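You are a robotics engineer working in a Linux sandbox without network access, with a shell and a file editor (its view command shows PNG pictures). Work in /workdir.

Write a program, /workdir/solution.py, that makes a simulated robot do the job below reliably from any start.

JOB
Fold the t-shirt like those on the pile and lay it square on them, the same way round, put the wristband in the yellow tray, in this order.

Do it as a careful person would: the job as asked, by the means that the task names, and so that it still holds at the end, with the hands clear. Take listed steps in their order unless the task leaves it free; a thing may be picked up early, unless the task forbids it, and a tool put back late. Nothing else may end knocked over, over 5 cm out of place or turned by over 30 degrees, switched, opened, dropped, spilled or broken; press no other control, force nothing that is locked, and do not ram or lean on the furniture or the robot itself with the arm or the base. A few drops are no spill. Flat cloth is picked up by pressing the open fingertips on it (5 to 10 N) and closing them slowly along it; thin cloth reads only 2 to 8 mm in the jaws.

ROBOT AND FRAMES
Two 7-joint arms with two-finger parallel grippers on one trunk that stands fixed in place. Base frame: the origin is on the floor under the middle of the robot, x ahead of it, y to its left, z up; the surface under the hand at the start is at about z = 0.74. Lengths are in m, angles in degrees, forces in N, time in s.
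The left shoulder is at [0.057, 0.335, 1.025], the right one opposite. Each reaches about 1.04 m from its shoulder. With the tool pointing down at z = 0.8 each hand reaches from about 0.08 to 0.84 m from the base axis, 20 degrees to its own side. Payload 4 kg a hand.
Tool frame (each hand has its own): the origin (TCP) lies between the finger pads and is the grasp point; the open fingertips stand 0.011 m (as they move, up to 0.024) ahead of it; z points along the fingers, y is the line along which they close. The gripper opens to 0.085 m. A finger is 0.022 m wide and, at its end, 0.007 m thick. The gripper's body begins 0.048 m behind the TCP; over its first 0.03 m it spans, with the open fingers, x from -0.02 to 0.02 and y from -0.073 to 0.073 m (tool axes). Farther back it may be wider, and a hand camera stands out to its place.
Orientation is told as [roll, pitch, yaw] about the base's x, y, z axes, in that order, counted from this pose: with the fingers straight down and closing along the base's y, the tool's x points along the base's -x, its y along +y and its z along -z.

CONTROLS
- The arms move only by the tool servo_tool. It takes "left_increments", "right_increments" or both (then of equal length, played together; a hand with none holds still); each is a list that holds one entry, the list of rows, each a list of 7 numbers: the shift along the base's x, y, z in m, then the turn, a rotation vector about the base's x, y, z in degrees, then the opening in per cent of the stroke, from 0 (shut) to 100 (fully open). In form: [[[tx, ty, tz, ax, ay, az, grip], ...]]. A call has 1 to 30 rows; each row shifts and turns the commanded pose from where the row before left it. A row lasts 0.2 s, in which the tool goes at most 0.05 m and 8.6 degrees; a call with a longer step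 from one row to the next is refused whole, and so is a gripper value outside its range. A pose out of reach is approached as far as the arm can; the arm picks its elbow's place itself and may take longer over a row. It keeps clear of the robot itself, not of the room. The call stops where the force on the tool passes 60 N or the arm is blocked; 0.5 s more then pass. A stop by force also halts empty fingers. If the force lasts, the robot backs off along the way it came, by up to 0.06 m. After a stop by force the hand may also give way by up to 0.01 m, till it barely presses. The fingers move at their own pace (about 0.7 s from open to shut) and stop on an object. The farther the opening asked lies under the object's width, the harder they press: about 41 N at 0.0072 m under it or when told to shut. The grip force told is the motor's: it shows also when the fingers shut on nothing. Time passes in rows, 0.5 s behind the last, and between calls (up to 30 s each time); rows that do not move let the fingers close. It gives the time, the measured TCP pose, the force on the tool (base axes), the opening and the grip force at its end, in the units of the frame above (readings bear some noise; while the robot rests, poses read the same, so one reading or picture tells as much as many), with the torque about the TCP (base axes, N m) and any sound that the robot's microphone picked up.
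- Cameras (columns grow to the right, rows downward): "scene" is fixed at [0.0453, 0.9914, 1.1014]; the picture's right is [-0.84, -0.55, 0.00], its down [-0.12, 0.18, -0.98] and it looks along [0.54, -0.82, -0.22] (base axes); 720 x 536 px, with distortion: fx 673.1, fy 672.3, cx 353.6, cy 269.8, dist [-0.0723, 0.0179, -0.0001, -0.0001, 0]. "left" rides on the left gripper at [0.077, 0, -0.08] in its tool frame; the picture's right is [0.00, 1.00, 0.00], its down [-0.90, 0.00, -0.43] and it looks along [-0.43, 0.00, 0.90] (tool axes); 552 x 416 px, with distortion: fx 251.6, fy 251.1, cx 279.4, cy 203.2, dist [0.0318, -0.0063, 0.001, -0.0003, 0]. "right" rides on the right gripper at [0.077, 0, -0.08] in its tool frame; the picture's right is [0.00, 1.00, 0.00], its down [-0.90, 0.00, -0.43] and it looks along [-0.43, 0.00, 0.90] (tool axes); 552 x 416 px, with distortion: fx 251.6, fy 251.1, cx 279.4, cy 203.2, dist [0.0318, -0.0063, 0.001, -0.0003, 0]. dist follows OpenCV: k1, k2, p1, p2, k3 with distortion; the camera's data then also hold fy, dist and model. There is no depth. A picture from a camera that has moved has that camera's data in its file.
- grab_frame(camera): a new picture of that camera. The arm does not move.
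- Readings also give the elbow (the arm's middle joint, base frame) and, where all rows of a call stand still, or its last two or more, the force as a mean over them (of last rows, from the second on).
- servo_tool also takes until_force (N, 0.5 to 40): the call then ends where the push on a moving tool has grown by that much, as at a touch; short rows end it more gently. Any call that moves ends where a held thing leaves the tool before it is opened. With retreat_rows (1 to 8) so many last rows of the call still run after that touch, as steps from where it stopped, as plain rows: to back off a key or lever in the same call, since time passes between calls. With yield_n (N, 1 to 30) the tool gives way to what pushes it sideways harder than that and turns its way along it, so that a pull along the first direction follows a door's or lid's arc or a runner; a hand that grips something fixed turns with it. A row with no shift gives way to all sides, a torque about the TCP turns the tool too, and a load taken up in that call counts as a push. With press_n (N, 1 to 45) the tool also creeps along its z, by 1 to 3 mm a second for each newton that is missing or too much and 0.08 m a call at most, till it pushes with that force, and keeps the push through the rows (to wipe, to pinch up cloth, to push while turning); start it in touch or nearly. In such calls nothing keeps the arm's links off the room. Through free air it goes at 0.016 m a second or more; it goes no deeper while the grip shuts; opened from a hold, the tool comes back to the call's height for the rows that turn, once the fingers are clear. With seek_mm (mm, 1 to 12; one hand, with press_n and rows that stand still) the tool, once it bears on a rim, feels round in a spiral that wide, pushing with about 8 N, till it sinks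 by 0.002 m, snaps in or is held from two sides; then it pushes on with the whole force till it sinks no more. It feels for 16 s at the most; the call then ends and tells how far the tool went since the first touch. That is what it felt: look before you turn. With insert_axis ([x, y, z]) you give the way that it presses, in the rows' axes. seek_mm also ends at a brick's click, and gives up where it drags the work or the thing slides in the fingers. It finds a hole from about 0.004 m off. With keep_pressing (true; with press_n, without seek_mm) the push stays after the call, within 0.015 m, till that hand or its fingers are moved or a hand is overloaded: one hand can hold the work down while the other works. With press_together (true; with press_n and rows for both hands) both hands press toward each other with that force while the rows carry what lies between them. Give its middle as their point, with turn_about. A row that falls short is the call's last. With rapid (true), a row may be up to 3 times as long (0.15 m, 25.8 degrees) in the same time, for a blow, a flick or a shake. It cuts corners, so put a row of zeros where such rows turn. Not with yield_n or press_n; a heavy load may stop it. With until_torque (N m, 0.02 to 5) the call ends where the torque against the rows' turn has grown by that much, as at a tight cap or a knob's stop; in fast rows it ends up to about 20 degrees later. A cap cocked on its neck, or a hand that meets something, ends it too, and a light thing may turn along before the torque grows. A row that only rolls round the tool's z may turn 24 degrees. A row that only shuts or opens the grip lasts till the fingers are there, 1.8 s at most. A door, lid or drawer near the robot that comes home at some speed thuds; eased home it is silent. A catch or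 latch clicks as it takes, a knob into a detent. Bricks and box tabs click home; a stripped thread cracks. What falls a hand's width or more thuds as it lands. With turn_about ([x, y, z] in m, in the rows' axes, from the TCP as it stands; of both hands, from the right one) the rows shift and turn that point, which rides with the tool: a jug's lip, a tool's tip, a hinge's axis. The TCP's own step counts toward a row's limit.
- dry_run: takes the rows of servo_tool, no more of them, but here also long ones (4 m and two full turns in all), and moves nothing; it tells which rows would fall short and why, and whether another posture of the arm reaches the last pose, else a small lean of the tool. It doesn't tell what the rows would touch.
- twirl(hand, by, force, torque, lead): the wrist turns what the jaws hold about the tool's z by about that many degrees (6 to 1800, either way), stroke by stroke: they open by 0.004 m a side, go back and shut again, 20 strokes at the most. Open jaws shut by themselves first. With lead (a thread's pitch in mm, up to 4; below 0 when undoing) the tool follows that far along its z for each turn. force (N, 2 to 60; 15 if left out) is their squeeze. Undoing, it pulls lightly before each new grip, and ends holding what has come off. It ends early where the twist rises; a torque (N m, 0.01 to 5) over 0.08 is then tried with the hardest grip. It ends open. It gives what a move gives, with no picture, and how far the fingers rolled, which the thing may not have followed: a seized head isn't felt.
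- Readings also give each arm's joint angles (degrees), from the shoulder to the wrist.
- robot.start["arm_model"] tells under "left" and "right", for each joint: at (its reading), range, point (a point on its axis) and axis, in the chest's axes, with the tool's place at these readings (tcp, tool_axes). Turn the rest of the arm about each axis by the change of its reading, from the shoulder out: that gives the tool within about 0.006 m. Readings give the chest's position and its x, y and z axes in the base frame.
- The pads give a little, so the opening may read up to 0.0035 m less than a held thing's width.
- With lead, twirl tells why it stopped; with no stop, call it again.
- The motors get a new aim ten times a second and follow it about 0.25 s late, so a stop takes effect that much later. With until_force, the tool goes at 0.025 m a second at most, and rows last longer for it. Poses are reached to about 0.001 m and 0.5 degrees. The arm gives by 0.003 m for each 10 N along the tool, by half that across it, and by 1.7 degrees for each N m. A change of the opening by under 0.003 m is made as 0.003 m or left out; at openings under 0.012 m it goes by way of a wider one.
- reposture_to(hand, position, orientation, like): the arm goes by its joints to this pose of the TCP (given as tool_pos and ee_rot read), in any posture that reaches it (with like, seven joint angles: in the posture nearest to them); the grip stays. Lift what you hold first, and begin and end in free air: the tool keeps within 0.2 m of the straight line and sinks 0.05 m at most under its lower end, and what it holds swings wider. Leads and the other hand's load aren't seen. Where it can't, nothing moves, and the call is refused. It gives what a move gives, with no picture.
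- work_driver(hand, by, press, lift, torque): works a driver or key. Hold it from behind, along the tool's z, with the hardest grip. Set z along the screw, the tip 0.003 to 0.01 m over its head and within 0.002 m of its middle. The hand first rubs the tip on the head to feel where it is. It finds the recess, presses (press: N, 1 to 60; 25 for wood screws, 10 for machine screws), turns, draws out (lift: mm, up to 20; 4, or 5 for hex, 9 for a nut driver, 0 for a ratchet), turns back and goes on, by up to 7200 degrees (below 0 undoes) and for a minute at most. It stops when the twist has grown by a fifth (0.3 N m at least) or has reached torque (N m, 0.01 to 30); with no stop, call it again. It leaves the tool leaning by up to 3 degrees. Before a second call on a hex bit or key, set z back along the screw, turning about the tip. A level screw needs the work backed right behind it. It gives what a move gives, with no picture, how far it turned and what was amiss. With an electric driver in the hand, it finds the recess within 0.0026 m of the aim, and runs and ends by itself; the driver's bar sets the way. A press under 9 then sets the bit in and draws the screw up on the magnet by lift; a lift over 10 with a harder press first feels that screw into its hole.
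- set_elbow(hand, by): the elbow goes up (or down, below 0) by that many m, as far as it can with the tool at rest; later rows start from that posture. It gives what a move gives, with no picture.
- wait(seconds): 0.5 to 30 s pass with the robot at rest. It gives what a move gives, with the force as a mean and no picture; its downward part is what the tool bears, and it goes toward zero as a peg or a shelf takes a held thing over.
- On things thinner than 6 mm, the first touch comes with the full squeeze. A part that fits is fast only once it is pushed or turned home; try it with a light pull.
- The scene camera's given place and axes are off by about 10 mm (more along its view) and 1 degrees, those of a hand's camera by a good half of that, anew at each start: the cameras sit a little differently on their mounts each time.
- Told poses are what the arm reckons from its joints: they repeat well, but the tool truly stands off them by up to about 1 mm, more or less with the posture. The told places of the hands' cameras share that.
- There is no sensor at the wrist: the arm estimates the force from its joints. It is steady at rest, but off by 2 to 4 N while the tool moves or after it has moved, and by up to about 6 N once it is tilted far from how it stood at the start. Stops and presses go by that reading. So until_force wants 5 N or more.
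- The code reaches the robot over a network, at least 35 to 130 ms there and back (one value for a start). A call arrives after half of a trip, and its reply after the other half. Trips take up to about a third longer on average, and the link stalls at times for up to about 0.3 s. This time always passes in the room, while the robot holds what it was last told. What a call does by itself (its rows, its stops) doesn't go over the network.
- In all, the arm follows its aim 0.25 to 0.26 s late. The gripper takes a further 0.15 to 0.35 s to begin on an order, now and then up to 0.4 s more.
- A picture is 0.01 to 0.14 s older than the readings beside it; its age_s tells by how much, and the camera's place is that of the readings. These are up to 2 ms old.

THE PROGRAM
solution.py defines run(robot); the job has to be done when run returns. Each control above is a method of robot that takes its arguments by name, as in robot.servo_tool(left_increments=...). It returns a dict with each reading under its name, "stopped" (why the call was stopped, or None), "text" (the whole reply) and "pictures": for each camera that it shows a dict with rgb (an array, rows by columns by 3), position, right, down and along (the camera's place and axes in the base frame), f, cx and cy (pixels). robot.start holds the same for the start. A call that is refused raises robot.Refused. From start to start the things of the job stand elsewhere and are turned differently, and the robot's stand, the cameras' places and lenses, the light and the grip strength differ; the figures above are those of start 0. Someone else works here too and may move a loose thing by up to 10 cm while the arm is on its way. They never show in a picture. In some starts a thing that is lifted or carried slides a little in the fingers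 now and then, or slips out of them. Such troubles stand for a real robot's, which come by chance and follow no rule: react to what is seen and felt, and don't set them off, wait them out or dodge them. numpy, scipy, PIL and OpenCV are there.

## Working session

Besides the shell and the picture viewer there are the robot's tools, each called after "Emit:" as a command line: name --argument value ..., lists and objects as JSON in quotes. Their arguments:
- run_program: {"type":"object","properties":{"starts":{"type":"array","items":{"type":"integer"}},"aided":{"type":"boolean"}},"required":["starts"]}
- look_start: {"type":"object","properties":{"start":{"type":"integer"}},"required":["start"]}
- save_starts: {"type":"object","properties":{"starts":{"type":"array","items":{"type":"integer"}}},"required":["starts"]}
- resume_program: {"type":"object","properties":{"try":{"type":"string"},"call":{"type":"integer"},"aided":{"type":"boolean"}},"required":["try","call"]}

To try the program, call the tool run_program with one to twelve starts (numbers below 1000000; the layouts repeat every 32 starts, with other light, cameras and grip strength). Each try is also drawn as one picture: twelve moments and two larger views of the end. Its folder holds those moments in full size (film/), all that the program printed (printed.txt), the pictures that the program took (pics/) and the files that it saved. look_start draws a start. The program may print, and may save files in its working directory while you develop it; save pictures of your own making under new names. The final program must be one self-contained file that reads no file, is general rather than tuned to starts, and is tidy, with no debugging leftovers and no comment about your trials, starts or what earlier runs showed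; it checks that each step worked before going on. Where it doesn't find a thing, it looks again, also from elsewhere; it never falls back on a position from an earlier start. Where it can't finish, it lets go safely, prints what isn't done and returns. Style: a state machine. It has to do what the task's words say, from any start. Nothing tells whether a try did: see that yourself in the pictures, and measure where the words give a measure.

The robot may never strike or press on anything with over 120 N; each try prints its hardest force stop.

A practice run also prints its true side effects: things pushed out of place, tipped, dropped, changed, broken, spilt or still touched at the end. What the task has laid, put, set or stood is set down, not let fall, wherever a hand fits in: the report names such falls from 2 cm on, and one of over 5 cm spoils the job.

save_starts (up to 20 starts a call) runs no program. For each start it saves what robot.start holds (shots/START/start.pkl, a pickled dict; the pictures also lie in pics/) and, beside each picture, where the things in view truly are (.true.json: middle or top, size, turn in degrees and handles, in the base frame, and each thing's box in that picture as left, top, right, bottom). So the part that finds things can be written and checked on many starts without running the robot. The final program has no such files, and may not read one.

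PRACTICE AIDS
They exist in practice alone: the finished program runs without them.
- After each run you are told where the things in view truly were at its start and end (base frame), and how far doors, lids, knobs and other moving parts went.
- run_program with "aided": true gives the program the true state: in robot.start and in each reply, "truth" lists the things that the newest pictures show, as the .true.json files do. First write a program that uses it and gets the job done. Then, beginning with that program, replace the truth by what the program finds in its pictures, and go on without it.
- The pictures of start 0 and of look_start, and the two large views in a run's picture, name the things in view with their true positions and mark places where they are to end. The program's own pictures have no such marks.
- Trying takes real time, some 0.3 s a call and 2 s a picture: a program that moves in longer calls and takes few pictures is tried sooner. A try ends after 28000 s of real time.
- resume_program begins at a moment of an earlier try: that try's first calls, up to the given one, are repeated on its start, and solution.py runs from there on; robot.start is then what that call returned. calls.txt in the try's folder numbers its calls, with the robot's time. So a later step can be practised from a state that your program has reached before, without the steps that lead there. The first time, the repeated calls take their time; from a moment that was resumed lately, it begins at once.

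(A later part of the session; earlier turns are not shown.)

View /workdir/view/hm.png

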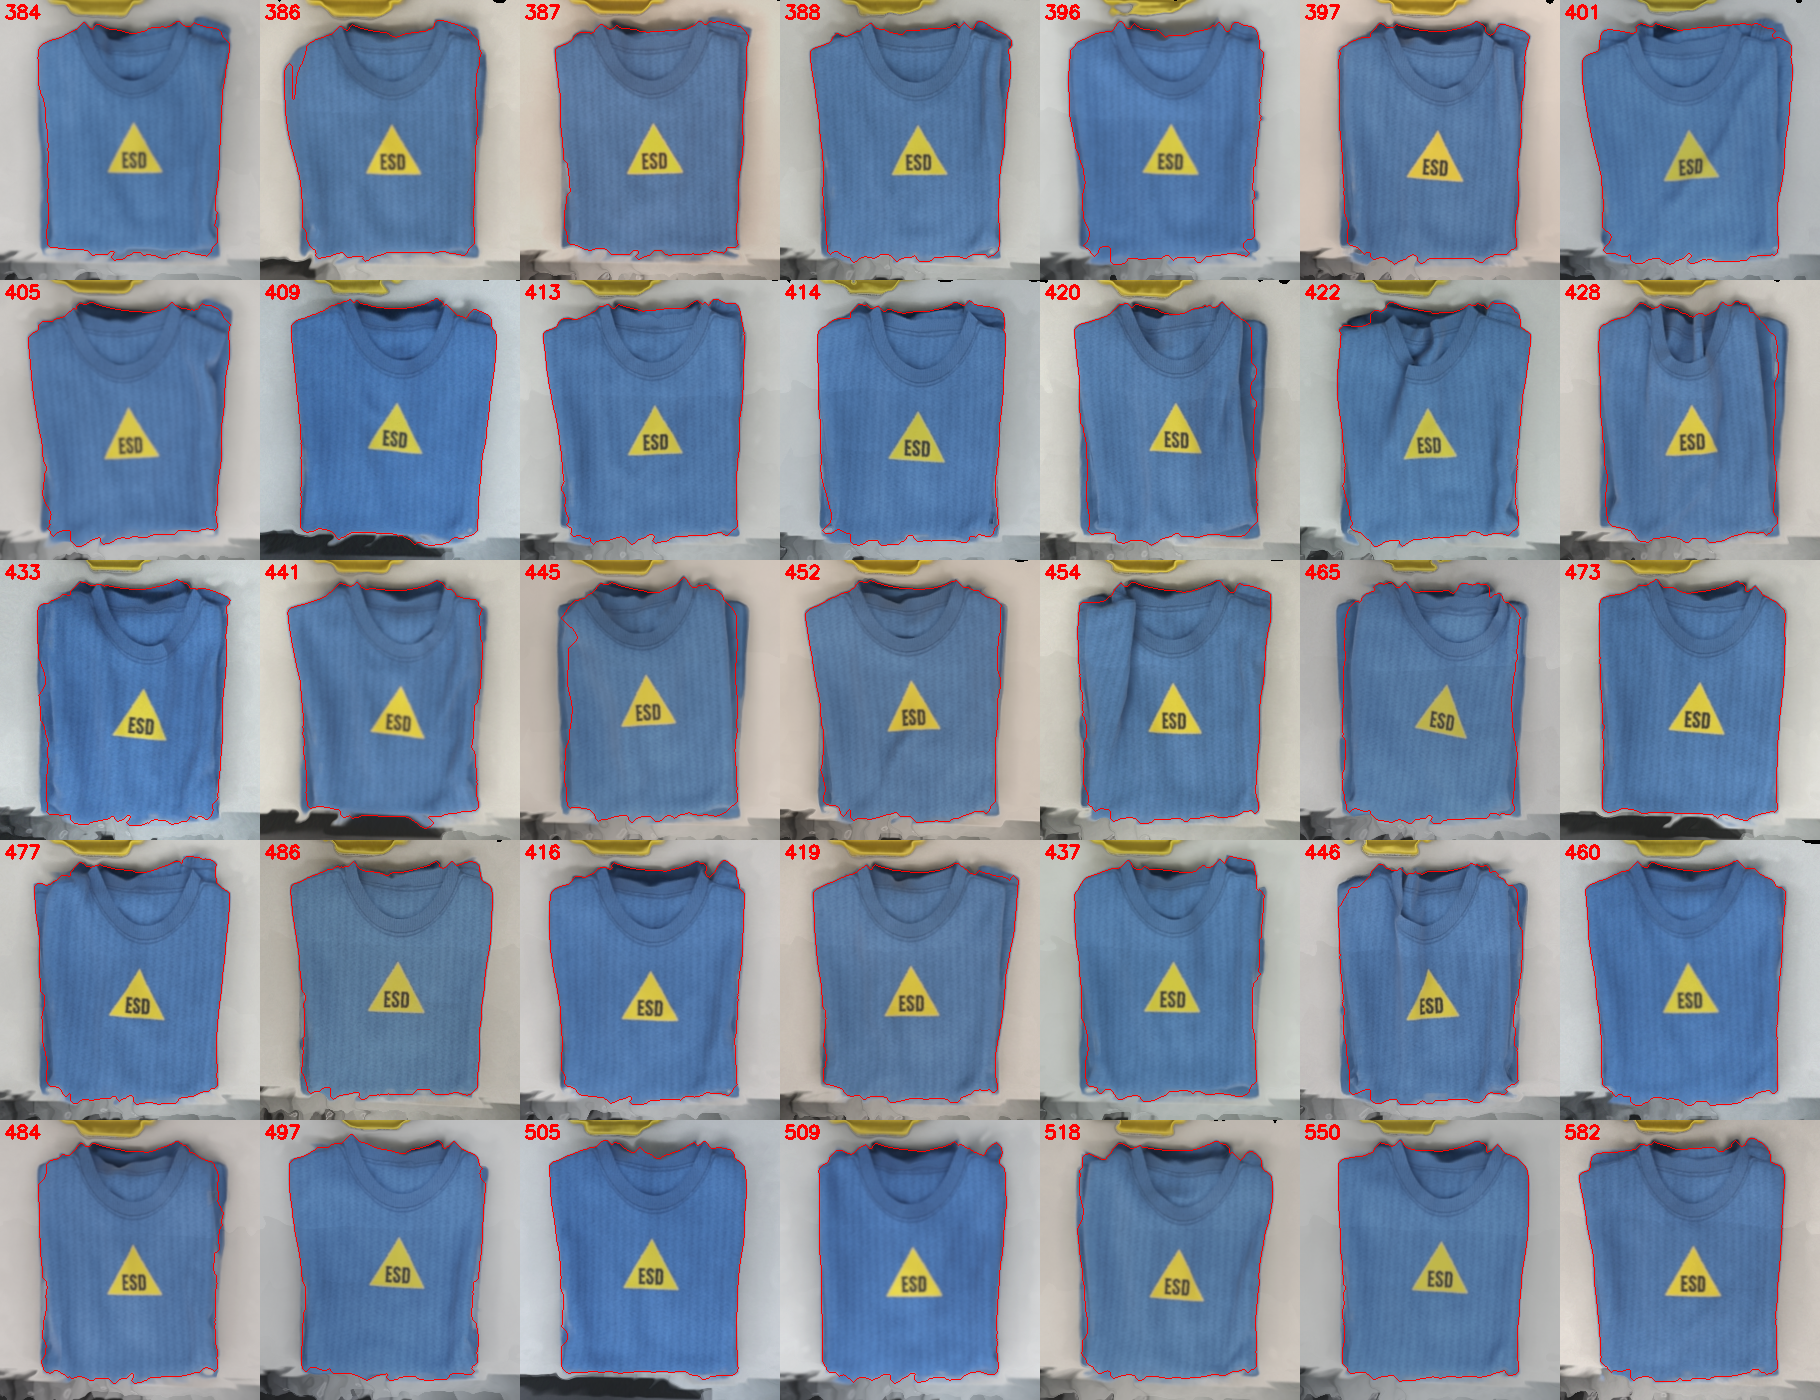

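```bash
cd /workdir; ls; cat dev/build.sh; cat dev/cfg.py; wc -l src/*.py; cat src/a_head.py src/e_job.py
```

```text
dev
pics
runs
shots
solution.py
src
start0
view
#!/bin/bash
# build.sh [cfg.py]: with a cfg the dev wrapper is added
cd /workdir; rm -rf dev/tickets; mkdir dev/tickets
if [ -n "$1" ]; then cat src/[a-e]_*.py dev/wrap.py "$1" > solution.py; else cat src/*.py > solution.py; fi
python3 -m py_compile solution.py && rm -rf __pycache__
SCANS=('scan_pile',)
VS={518:{},550:dict(tlmax=33,inl=.06),582:dict(inl=.058,more=0),446:{},437:dict(tlmax=30),419:{},416:{},497:{},509:{},484:dict(d3=.005),505:dict(d3=.035),460:dict(more=0)}
def VARIANT(n): return VS[n]
   68 src/a_head.py
  158 src/b_sight.py
  169 src/c_measure.py
  207 src/d_arms.py
  445 src/e_job.py
 1047 total
"""Fold the t-shirt like those on the pile, lay it on them, then put the wristband in the yellow tray.

The shirt lies face down with its collar away from the robot. It is folded in three two-handed moves:
  1. its right side is carried right over, which turns it face up with one side folded under;
  2. it is lifted along the other fold line, so that the free side hangs, and laid down on that side;
  3. the strip is lifted across its middle and laid on the pile, collar end first.
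Each move is aimed from a fresh top view made by the hand cameras, and checked in the next one.
The states, and where each one leads after a setback, are listed in State and PLAN.
"""
import collections
import contextlib
import enum
import math

import cv2
import numpy as np
from scipy import ndimage
from scipy.optimize import least_squares
from scipy.spatial import cKDTree
from scipy.spatial.transform import Rotation

UP = np.array([0.0, 0.0, 1.0])
TABLE = 0.74            # height of the table top
CLOTH = 0.742           # height of flat cloth
BAND = 0.026            # radius of the wristband
RIM = 0.024             # height of the tray

HANDS = ("left", "right")
SHOULDER = {"left": np.array([0.057, 0.335, 1.025]), "right": np.array([0.057, -0.335, 1.025])}
TIP = 0.0245            # from the TCP to the ends of the shut fingers
WRIST = TIP + 0.309     # from the ends of the shut fingers to the wrist centre
SPAN = (0.285, 0.721)   # how near to its shoulder and how far from it a wrist can be
STROKE = 0.085


class Setback(Exception):
    """A step did not work out."""


class OutOfReach(Setback):
    """A move fell short although nothing was in its way."""


def unit(vector):
    vector = np.asarray(vector, float)
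    return vector / np.linalg.norm(vector)


class Frame:
    """A frame on the table: u runs along its heading, v to the left of that."""

    def __init__(self, origin, yaw):
        self.origin = np.array(origin[:2], float)
        self.yaw = yaw
        self.heading = math.degrees(yaw)
        self.along = np.array([math.cos(yaw), math.sin(yaw), 0.0])
        self.across = np.cross(UP, self.along)

    def at(self, u, v, z=TABLE):
        return np.append(self.origin, z) + u * self.along + v * self.across

    def local(self, points):
        return (np.asarray(points)[..., :2] - self.origin) @ np.column_stack([self.along, self.across])[:2]

    def moved(self, u, v, turn=0.0):
        return Frame(self.at(u, v), self.yaw + turn)


# ---------------------------------------------------------------------------------------------- the job

ONE_LAYER = 0.0022      # least opening of fingers that hold a pinch of one layer of cloth
TWO_LAYERS = 0.0049
FLARE = 0.006           # the strip is folded so much narrower than the pile, since its folds widen as it hangs
NEAT = 0.025            # how far the folded shirt's edges may lie off those of the pile
RELAY = np.array([0.56, 0.0])       # where the wristband is passed from one hand to the other
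K = dict(on=0.047, zn=0.03, of=0.155, zf=-0.052, roll1=20, far=0.995, vn=0.018, vf=-0.008, h2=0.003, d2=0.015, s2=0.028, inl=0.068, inr=0.068, reach=1.02, rel=20, tlmax=45, more=8, s3=0.012, d3=0.02, tl=20, pivot=0.016, e3=0.007, depth3=0.0007, mid2=((-0.045, 0.11), (0.02, 0.045)), hold=0.094)


class State(enum.Enum):
    SURVEY = "survey"
    TURN_OVER = "turn_over"
    INSPECT = "inspect"
    TUCK_SIDE = "tuck_side"
    STACK = "stack"
    CHECK_PILE = "check_pile"
    FIND_BAND = "find_band"
    TAKE_BAND = "take_band"
    RELAY_BAND = "relay_band"
    PUT_BAND = "put_band"
    CHECK_TRAY = "check_tray"
    DONE = "done"


# For each state: how many setbacks it may meet, and the state that follows one.
PLAN = {State.SURVEY: (3, State.SURVEY),
        State.TURN_OVER: (2, State.INSPECT),
        State.INSPECT: (3, State.INSPECT),
        State.TUCK_SIDE: (2, State.INSPECT),
        State.STACK: (2, State.INSPECT),
        State.CHECK_PILE: (2, State.CHECK_PILE),
        State.FIND_BAND: (2, State.FIND_BAND),
        State.TAKE_BAND: (6, State.FIND_BAND),
        State.RELAY_BAND: (5, State.FIND_BAND),
        State.PUT_BAND: (5, State.FIND_BAND),
        State.CHECK_TRAY: (3, State.FIND_BAND)}
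MOST_STEPS = 60


class Job:
    """The state machine: each state is a method that does one step and returns the next state."""

    def __init__(self, robot):
        self.robot = robot
        self.arms = Arms(robot)
        self.mounts = {hand: np.zeros(6) for hand in HANDS}
        self.setbacks = collections.Counter()
        self.undone = {"shirt": "the shirt is not folded and laid on the pile",
                       "wristband": "the wristband is not in the yellow tray"}
        self.flat = self.shirt = self.pile = self.tray = self.band = None
        self.shirt_y = self.half_width = None
        self.lifted = False
        self.holder = self.lean = self.offset = self.grip_height = None

    def work(self):
        state = State.SURVEY
        for _ in range(MOST_STEPS):
            state = self.step(state)
            if state is State.DONE:
                break
        with contextlib.suppress(Setback, self.robot.Refused):
            self.arms.release()
            self.arms.regroup(left=ELBOW_UP, right=ELBOW_UP)
        print("Not done: %s." % "; ".join(self.undone.values()) if self.undone else "The job is done.")

    def step(self, state):
        try:
            return getattr(self, state.value)()
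        except (Setback, self.robot.Refused, ValueError) as trouble:
            print("Setback in %s: %s" % (state.name, trouble))
        with contextlib.suppress(Setback, self.robot.Refused):
            self.arms.release()
        self.setbacks[state] += 1
        allowed, fallback = PLAN[state]
        return fallback if self.setbacks[state] <= allowed else State.DONE

    # ------------------------------------------------------------------ looking

    def view(self, hand):
        return View(hand, self.robot.grab_frame(camera=hand)["pictures"][hand], self.arms.opening(hand) < 0.01)

    def views_from(self, state, **places):
        """Pictures with the fingertips at (x, y, z, azimuth, tilt); each setback of the state shifts those places."""
        shift = ((0, 0, 0), (-0.02, 0.05, 0.03), (0.02, -0.05, 0.02), (-0.04, 0, 0.05))[self.setbacks[state] % 4]
        self.arms.rise(0.88)
        self.arms.move({hand: Goal(np.add(place[:3], shift), aim(*place[3:]), 0.0) for hand, place in places.items()})
        return [self.view(hand) for hand in places]

    def look_at_pile(self, state, middle):
        x, y = middle
        views = [self.views_from(state, right=(x - 0.075, y + aside, 1.2, 0, 10))[0] for aside in (0.13, 0)]
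        return Pile(views[::-1], self.mounts, middle)

    def lies_as_seen(self, mask, points):
        """Whether the cloth round these points, under the hands, still lies where the mask has it."""
        top = TopView([self.view(hand) for hand in HANDS], self.mounts)
        near = np.min([np.linalg.norm(top.xy - point[:2], axis=2) for point in points], axis=0) < 0.08
        cloth = top.maps["blue"] > BLUE_LEVEL
        bare = ~cloth & (top.maps["light"] > BARE_LEVEL)
        stray = (cloth & ~ndimage.binary_dilation(mask, iterations=8)) | (bare & ndimage.binary_erosion(mask, iterations=8))
        stray &= near & top.seen & ~self.pile.covers(top.xy, 0.02)
        self.stray = stray.sum() * CELL ** 2
        return stray.sum() * CELL ** 2 < 0.001

    def survey(self):
        """Looks over the table, sets the cameras right and measures the spread shirt and the pile."""
        self.arms.regroup(left=ELBOW_UP, right=ELBOW_UP)
        views = self.views_from(State.SURVEY, left=(0.5, 0.5, 1.15, 90, 10), right=(0.5, -0.45, 1.15, -90, 10))
        for x, tilt in ((0.66, 20), (0.34, 10)):
            views += self.views_from(State.SURVEY, left=(x, 0.3, 1.17, 0, tilt), right=(x, -0.15, 1.17, 0, tilt))
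        top = TopView(views, self.mounts)
        if len(top.cloths()) < 2:
            raise Setback("the shirt and the pile are not both in view")
        self.mounts = calibrate(views, top.xy[top.cloths()[0]])
        top = TopView(views, self.mounts)
        shirt, pile = top.cloths()[:2]
        self.pile = self.look_at_pile(State.SURVEY, top.xy[pile].mean(0))
        self.flat = FlatShirt(top, shirt, 2 * self.pile.length - 0.01)
        self.shirt_y = self.flat.frame.origin[1]
        self.half_width = (self.pile.width - FLARE) / 2
        top = TopView(views, self.mounts, TABLE + 0.015)
        band = band_in(top)
        self.band = band and band.middle
        self.tray = tray_in(top) or self.search(tray_in, "yellow tray", None)
        return State.TURN_OVER

    def inspect(self):
        """Looks at the shirt on the table, checks the last fold and goes on by how far the shirt has come."""
        self.arms.regroup(left=ELBOW_UP, right=ELBOW_UP)
        edge, y = self.pile.frame.origin[0], self.shirt_y
        views = []
        for x, tilt in ((edge + 0.12, 10), (edge + 0.38, 20)):
            views += self.views_from(State.INSPECT, left=(x, y + 0.14, 1.17, 0, tilt), right=(x, y - 0.14, 1.17, 0, tilt))
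        top = TopView(views, self.mounts)
        masks = [mask for mask in top.cloths(~self.pile.covers(top.xy, 0.012)) if abs(top.xy[mask][:, 1].mean() - y) < 0.25]
        if not masks:
            if self.lifted:
                return State.CHECK_PILE
            raise Setback("the shirt is not in view")
        if emblem_in(top, masks[0]) is None:
            return State.SURVEY
        self.shirt = shirt = TurnedShirt(top, masks[0], self.flat)
        folds = [-shirt.right, shirt.left] if shirt.narrow else [-shirt.right]
        misfit = max(abs(fold @ [1, u] - self.half_width) for fold in folds for u in (0.08, 0.62))
        if abs(shirt.hem) > 0.06 or misfit > 0.06:
            raise Setback("the shirt does not lie flat and straight")
        return State.STACK if shirt.narrow else State.TUCK_SIDE

    # ------------------------------------------------------------------ handling cloth

    def take_cloth(self, mask, thickness, rows, **pinches):
        """Pinches the cloth with both hands; one that gets too little spreads it out again and presses harder."""
        arms = self.arms
        arms.move({hand: pinch.above(0.1, shut=True) for hand, pinch in pinches.items()})
        if not self.lies_as_seen(mask, [pinch.point for pinch in pinches.values()]):
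            raise Setback("the shirt has been moved")
        arms.move(*({hand: pinch.above(height) for hand, pinch in pinches.items()} for height in (0.06, 0.016)))

        def stages(parts):
            return [{hand: pinch.stage(asked, reached) for hand, pinch in pinches.items()}
                    for asked, reached in zip([*parts[1:], parts[-1]], parts)]

        parts = np.linspace(0, 1, rows + 1)
        for attempt in range(3):
            if attempt:
                arms.move(*stages(parts[::-1]))
                for pinch in pinches.values():
                    pinch.point = pinch.point - 0.001 * UP
            arms.move({"rows": 2, **{hand: pinch.stage(0, 0) for hand, pinch in pinches.items()}}, *stages(parts))
            pinches = {hand: pinch for hand, pinch in pinches.items() if arms.opening(hand) < thickness}
            if not pinches:
                break
        if min(arms.opening(hand) for hand in HANDS) < ONE_LAYER:
            raise Setback("the cloth stays on the table")
        self.carry({hand: Goal(arms.tip(hand) + 0.03 * UP) for hand in HANDS})

    def carry(self, *waypoints):
        """Moves the held cloth; a move that falls short is taken up again toward its end."""
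        try:
            self.arms.move(*waypoints, stride=0.04, per_call=13)
        except OutOfReach:
            self.arms.move(waypoints[-1], stride=0.04, per_call=13, slack=0.04)
        if min(self.arms.opening(hand) for hand in HANDS) < 0.001:
            raise Setback("the cloth has slipped from the fingers")

    def let_go(self, away):
        """Opens the fingers and draws them off the cloth, first along it and then up and apart."""
        arms = self.arms
        arms.move({hand: Goal(opening=0.03) for hand in HANDS},
                  {hand: Goal(arms.tip(hand) + away) for hand in HANDS},
                  {hand: Goal(arms.tip(hand) + 1.25 * away + [0, aside, 0.06]) for hand, aside in zip(HANDS, (0.03, 0))})

    # ------------------------------------------------------------------ folding

    def free_place(self, far_hold):
        """A frame for the turned shirt that is clear of the pile and the tray, with its far hold within reach."""
        taken = max(self.pile.outline[:, 1].max(), self.tray.middle[1] + self.tray.size[1] / 2)
        least = taken + 0.025 + self.half_width
        for y in np.append(np.arange(-0.03, least, -0.005), least):
            frame = Frame((self.pile.frame.origin[0] - 0.012, y), 0.0)
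            if np.linalg.norm(frame.at(*far_hold) - SHOULDER["right"]) < K['far']:
                break
        return frame

    def turn_over(self):
        """Carries the right side over by its hem corner and its sleeve's upper edge, which keeps the shoulder taut."""
        flat, half, gap = self.flat, self.half_width, 0.044
        near_v, far_v = flat.width / 2 + 0.002 - gap, flat.cuff - K['hold']
        near_u = max(0.016, self.pile.frame.origin[0] + 0.01 - flat.frame.at(0, -near_v)[0])
        far_u = flat.sleeve_edge @ [1, far_v] - 0.016
        twist = math.degrees(math.atan(-flat.sleeve_edge[1]))
        place = self.free_place((far_u, far_v))
        near_slide = flat.frame.across * gap / 2
        far_slide = turned(near_slide, UP, -twist)
        corner, sleeve = flat.frame.at(near_u, -near_v) - near_slide, flat.frame.at(far_u, -far_v) - far_slide
        self.arms.regroup(left=ELBOW_UP, right=ELBOW_OUT)
        self.take_cloth(flat.mask, ONE_LAYER, 5,
                        left=Pinch(corner, aim(flat.frame.heading, -20), gap, 0.0012, near_slide),
                        right=Pinch(sleeve, upright("right", sleeve, flat.frame.heading - twist), gap, 0.0012, far_slide))

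        def both(near, far, roll, azimuth):
            return {"left": Goal(place.at(near_u, near[0], TABLE + near[1]), turned(aim(0, -10), place.along, -roll)),
                    "right": Goal(place.at(far_u, far[0], TABLE + far[1]), aim(azimuth, 9))}

        near_z, far_z = near_v + half + K['zn'], far_v + half + K['zf']
        near_end_v, far_end_v = near_v + K['vn'], far_v + K['vf']
        self.shirt_y = place.at(0, 0.08)[1]
        self.carry(both((-half - K['on'], near_z), (-half - K['of'], far_z), K['roll1'], 0))
        self.carry(both((0.05 - half, near_z), (0.06 - half, far_z), K['roll1'], 0),
                   both((near_end_v - 0.01, 0.04), (near_end_v - 0.01, 0.09), 0, twist),
                   both((near_end_v, 0.016), (far_end_v, 0.016), 0, twist))
        self.let_go(0.012 * place.across)
        return State.INSPECT

    def tuck_side(self):
        """Lifts the left fold line till the side hangs free, and draws that side flat under the shirt."""
        frame, half, gap = self.shirt.frame, self.half_width, 0.052
        near_u = max(self.shirt.hem + 0.03, self.pile.frame.origin[0] + 0.02 - frame.at(0, half)[0])
        far_u = self.flat.length - 0.075
        spots = {"left": frame.at(near_u, half), "right": frame.at(far_u, half)}
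        axes = {hand: upright(hand, spot, frame.heading) for hand, spot in spots.items()}
        self.arms.regroup(left=ELBOW_UP, right=ELBOW_OUT)
        self.take_cloth(self.shirt.mask, ONE_LAYER, 6,
                        **{hand: Pinch(spots[hand], axes[hand], gap, 0.0012, -frame.across * gap / 2) for hand in HANDS})
        stretch, held = K['s2'] / 2, half - gap / 2

        def both(v, z, near_roll, far_roll):
            return {"left": Goal(frame.at(near_u - stretch, v, TABLE + z), turned(axes["left"], frame.along, -near_roll)),
                    "right": Goal(frame.at(far_u + stretch, v, TABLE + z), turned(axes["right"], frame.along, -far_roll))}

        self.shirt_y = frame.at(self.flat.length / 2, 0)[1]
        self.carry(both(0.02 - half, half + held + K['h2'], 15, 0))
        self.carry(*(both(v, z, 22, 5) for v, z in K['mid2']), both(held + K['d2'], 0.016, 30, 10))
        self.let_go(0.02 * frame.across)
        return State.INSPECT

    def stack(self):
        """Lifts the strip across its middle, by both layers of each side, and lays it on the pile from back to front."""
        arms, frame, gap = self.arms, self.shirt.frame, 0.065
        self.pile = pile = self.look_at_pile(State.STACK, self.pile.middle)
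        u, hang = self.flat.length - pile.length + 0.002, pile.length - gap / 2
        left, right = self.shirt.left @ [1, u], self.shirt.right @ [1, u]
        middle = (left + right) / 2
        holds = {"left": left - K['inl'], "right": right + K['inr']}
        sides = {hand: holds[hand] - middle + way * K['s3'] / 2 for hand, way in zip(HANDS, (1, -1))}
        for back in pile.length + np.arange(K['d3'], -0.03, -0.003):
            farthest = pile.frame.at(back, sides["left"], pile.top + hang + 0.03)
            if np.linalg.norm(farthest - SHOULDER["left"]) < K['reach']:
                break
        fingers = within_reach("left", farthest, aim(pile.frame.heading - 90))[:, 2]
        lean = np.clip(math.degrees(math.atan2(-fingers[1], -fingers[2])) - K['rel'], K['tl'], K['tlmax'])
        axes = {"left": aim(frame.heading - 90, lean), "right": aim(frame.heading - 90)}
        arms.regroup(left=ELBOW_UP, right=ELBOW_UP)
        self.take_cloth(self.shirt.mask, TWO_LAYERS, 7,
                        **{hand: Pinch(frame.at(u, holds[hand]), axes[hand], gap, K['depth3']) for hand in HANDS})

        def over_pile(along, height):
            goals = {}
            for hand, tilt in zip(HANDS, (lean + K['more'], 0)):
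                tip = pile.frame.at(along, sides[hand], pile.top + height)
                leant = within_reach(hand, tip, aim(pile.frame.heading - 90, tilt))
                goals[hand] = Goal(tip + K['pivot'] * (leant[:, 2] - axes[hand][:, 2]), leant)
            return goals

        self.lifted = True
        self.carry({hand: Goal(frame.at(u, middle + sides[hand], pile.top + hang + 0.03)) for hand in HANDS})
        self.carry(over_pile(back, hang + 0.03))
        self.carry({"rows": 8, **over_pile(back - 0.005, hang + 0.005)})
        slope = np.linspace([back - 0.005, hang + 0.005], [gap / 2 + 0.035, 0.04], 4)[1:]
        self.carry(*(over_pile(*point) for point in slope), over_pile(gap / 2 + K['e3'], 0.02))
        self.let_go(-0.04 * pile.frame.along)
        arms.move({"left": Goal(arms.tip("left") + [0.08, 0.12, 0.08]), "right": Goal(arms.tip("right") + [0.08, 0, 0.06])})
        return State.CHECK_PILE

    def check_pile(self):
        """Makes sure that the pile has grown by a shirt, and measures how square that one lies."""
        self.arms.regroup(left=ELBOW_UP, right=ELBOW_UP)
        self.stacked = stacked = self.look_at_pile(State.CHECK_PILE, self.pile.middle)
        if stacked.top < self.pile.top + 0.008:
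            raise Setback("the pile has not grown")
        misfit = np.abs(self.pile.bounds(stacked.outline) - self.pile.bounds(self.pile.outline)).max()
        if misfit > NEAT:
            self.undone["shirt"] = "the folded shirt lies %.0f mm off the edges of the pile" % (1000 * misfit)
        else:
            del self.undone["shirt"]
        return State.FIND_BAND

    # ------------------------------------------------------------------ the wristband

    def small_things(self, hand):
        """A top view at the height of the wristband and the tray, from where the hand is."""
        return TopView([self.view(hand)], self.mounts, TABLE + 0.012)

    def search(self, finder, name, last_seen):
        """Looks for a thing where it was last seen, then all over the table."""
        spots = [] if last_seen is None else [last_seen]
        spots += [(x, y) for y in (0.55, 0.15, -0.2, -0.55) for x in (0.7, 0.4)]
        for x, y in spots:
            hand = "left" if y > 0 else "right"
            azimuth = azimuth_of(hand, (x, y))
            self.arms.regroup(left=ELBOW_UP, right=ELBOW_UP)
            self.arms.move({hand: Goal(np.array([x, y, 1.05]) - 0.1 * aim(azimuth)[:, 0], aim(azimuth, 15))})
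            found = finder(self.small_things(hand))
            if found is not None:
                return found
        raise Setback("the %s is nowhere to be seen" % name)

    def in_tray(self, band):
        return self.tray.nearest_side(band)[0] > BAND - 0.003

    def find_band(self):
        self.tray = self.search(tray_in, "yellow tray", self.tray.middle)
        self.band = self.search(band_in, "wristband", self.band).middle
        return State.CHECK_TRAY if self.in_tray(self.band) else State.TAKE_BAND

    def hover_over_band(self, hand, axes, distance):
        """Holds the open fingers over the wristband, and follows it if it is no longer where it was."""
        for _ in range(4):
            self.arms.move({hand: Goal(np.append(self.band, TABLE) - distance * axes[:, 2], axes, STROKE)})
            band = band_in(self.small_things(hand))
            if band is None:
                break
            shift, self.band = np.linalg.norm(band.middle - self.band), band.middle
            if shift < 0.01:
                return band
        raise Setback("the wristband is not under the hand")

    def take_band(self):
        """Takes the wristband by its wall, one finger inside it; if it leans on the tray, by its raised side."""
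        arms = self.arms
        hand = self.holder = "left" if self.band[1] > RELAY[1] + 0.13 else "right"
        end = RELAY if hand == "left" else self.tray.middle
        self.lean = 5 + max(lean_for(hand, np.append(spot, TABLE)) for spot in (self.band, end))
        axes = aim(azimuth_of(hand, self.band), self.lean)
        arms.regroup(**{other: ELBOW_UP for other in HANDS if other != hand})
        for distance in (0.15, 0.08):
            band = self.hover_over_band(hand, axes, distance)
        inside, outward = self.tray.nearest_side(self.band)
        height = 0.004 + 0.011 * abs(axes[2, 0])
        toward = axes[:, 1] * (-1) ** self.setbacks[State.TAKE_BAND]
        if abs(inside) < BAND - 0.003:
            height, toward = RIM + 0.003, math.copysign(1, inside) * outward
            axes = aim(math.degrees(math.atan2(toward[1], toward[0])) % 180 - 90)
        elif band.size[0] < 0.84 * band.size[1]:
            self.topple(hand, band, axes)
            return State.FIND_BAND
        self.offset = np.array([0, math.copysign(BAND, toward @ axes[:, 1]), 0])
        wall = np.append(self.band, TABLE + height) + axes @ self.offset
        arms.move({hand: Goal(wall + 0.06 * UP, axes, 0.038)}, {"rows": 2, hand: Goal(wall + 0.025 * UP)})
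        arms.feel(hand, wall, 8)
        if arms.tip(hand)[2] > wall[2] + 0.007:
            raise Setback("a finger has landed on something")
        arms.move({"rows": 5, hand: Goal(opening=0.0)}, {"rows": 2, hand: Goal()})
        self.grip_height = min(arms.tip(hand)[2] - TABLE, 0.012)
        self.carry_band(np.append(self.band, TABLE + height + 0.01), azimuth=math.degrees(math.atan2(*axes[1::-1, 0])))
        return State.RELAY_BAND if hand == "left" else State.PUT_BAND

    def topple(self, hand, band, axes):
        """Lays the wristband flat again when it stands on its edge."""
        way = band.frame.along * math.copysign(1, band.frame.local(RELAY)[0])
        top = np.append(band.middle, TABLE + 1.6 * BAND)
        self.arms.move({hand: Goal(top - 0.04 * way + 0.05 * UP, axes, 0.0)}, {"rows": 3, hand: Goal(top - 0.04 * way)})
        self.arms.feel(hand, top + 0.02 * way, 8)

    def carry_band(self, *bottoms, azimuth=None):
        """Takes the middle of the held wristband's underside through these points."""
        arms, hand = self.arms, self.holder
        for bottom in bottoms:
            axes = aim(azimuth_of(hand, bottom) if azimuth is None else azimuth, self.lean)
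            try:
                arms.move({hand: Goal(bottom + axes @ self.offset + self.grip_height * UP, axes)}, stride=0.03)
            finally:
                self.band = (arms.tip(hand) - arms.axes(hand) @ self.offset)[:2]
            if not arms.holds(hand):
                raise Setback("the wristband is not in the fingers")

    def set_band_down(self, floor):
        arms, hand = self.arms, self.holder
        arms.feel(hand, np.append(arms.tip(hand)[:2], floor + self.grip_height - 0.0015), 6)
        arms.move({"rows": 3, hand: Goal(opening=0.03)}, {"rows": 2, hand: Goal()},
                  {hand: Goal(arms.tip(hand) + 0.14 * UP)})

    def relay_band(self):
        """Sets the wristband down where the right hand, which reaches the tray, can take it."""
        self.carry_band(np.append(RELAY, TABLE + 0.015))
        self.set_band_down(TABLE)
        return State.TAKE_BAND

    def put_band(self):
        """Carries the wristband low past the pile, makes sure of the tray under it and sets it down there."""
        over = TABLE + RIM + 0.012
        ways = [self.band]
        clear = max(self.tray.middle[1] + 0.15, self.pile.outline[:, 1].max() + 0.08)
        if self.band[1] > clear:
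            ways.append((self.tray.middle[0], clear))
        self.carry_band(*(np.append(way, over) for way in ways))
        middle = self.tray.middle
        for _ in range(5):
            self.carry_band(np.append(middle, over), azimuth=np.clip(self.tray.frame.heading, -40, 40))
            tray = tray_in(self.small_things(self.holder), in_part=True)
            if tray is None:
                break
            shift, middle = np.linalg.norm(tray.middle - middle), tray.middle
            if shift < 0.015:
                self.tray = tray
                self.set_band_down(TABLE + 0.004)
                return State.CHECK_TRAY
        raise Setback("the tray is not under the hand")

    def check_tray(self):
        self.arms.rise(0.88)
        azimuth = azimuth_of("right", self.tray.middle)
        lookout = np.append(self.tray.middle, 0.94) - 0.05 * aim(azimuth)[:, 0]
        self.arms.move({"right": Goal(lookout, aim(azimuth, 15), 0.0)})
        top = self.small_things("right")
        self.tray, band = tray_in(top) or self.tray, band_in(top)
        if tray_in(top) is None or band is None or not self.in_tray(band.middle):
            raise Setback("the wristband does not show in the tray")
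        del self.undone["wristband"]
        return State.DONE


def run(robot):
    Job(robot).work()
```

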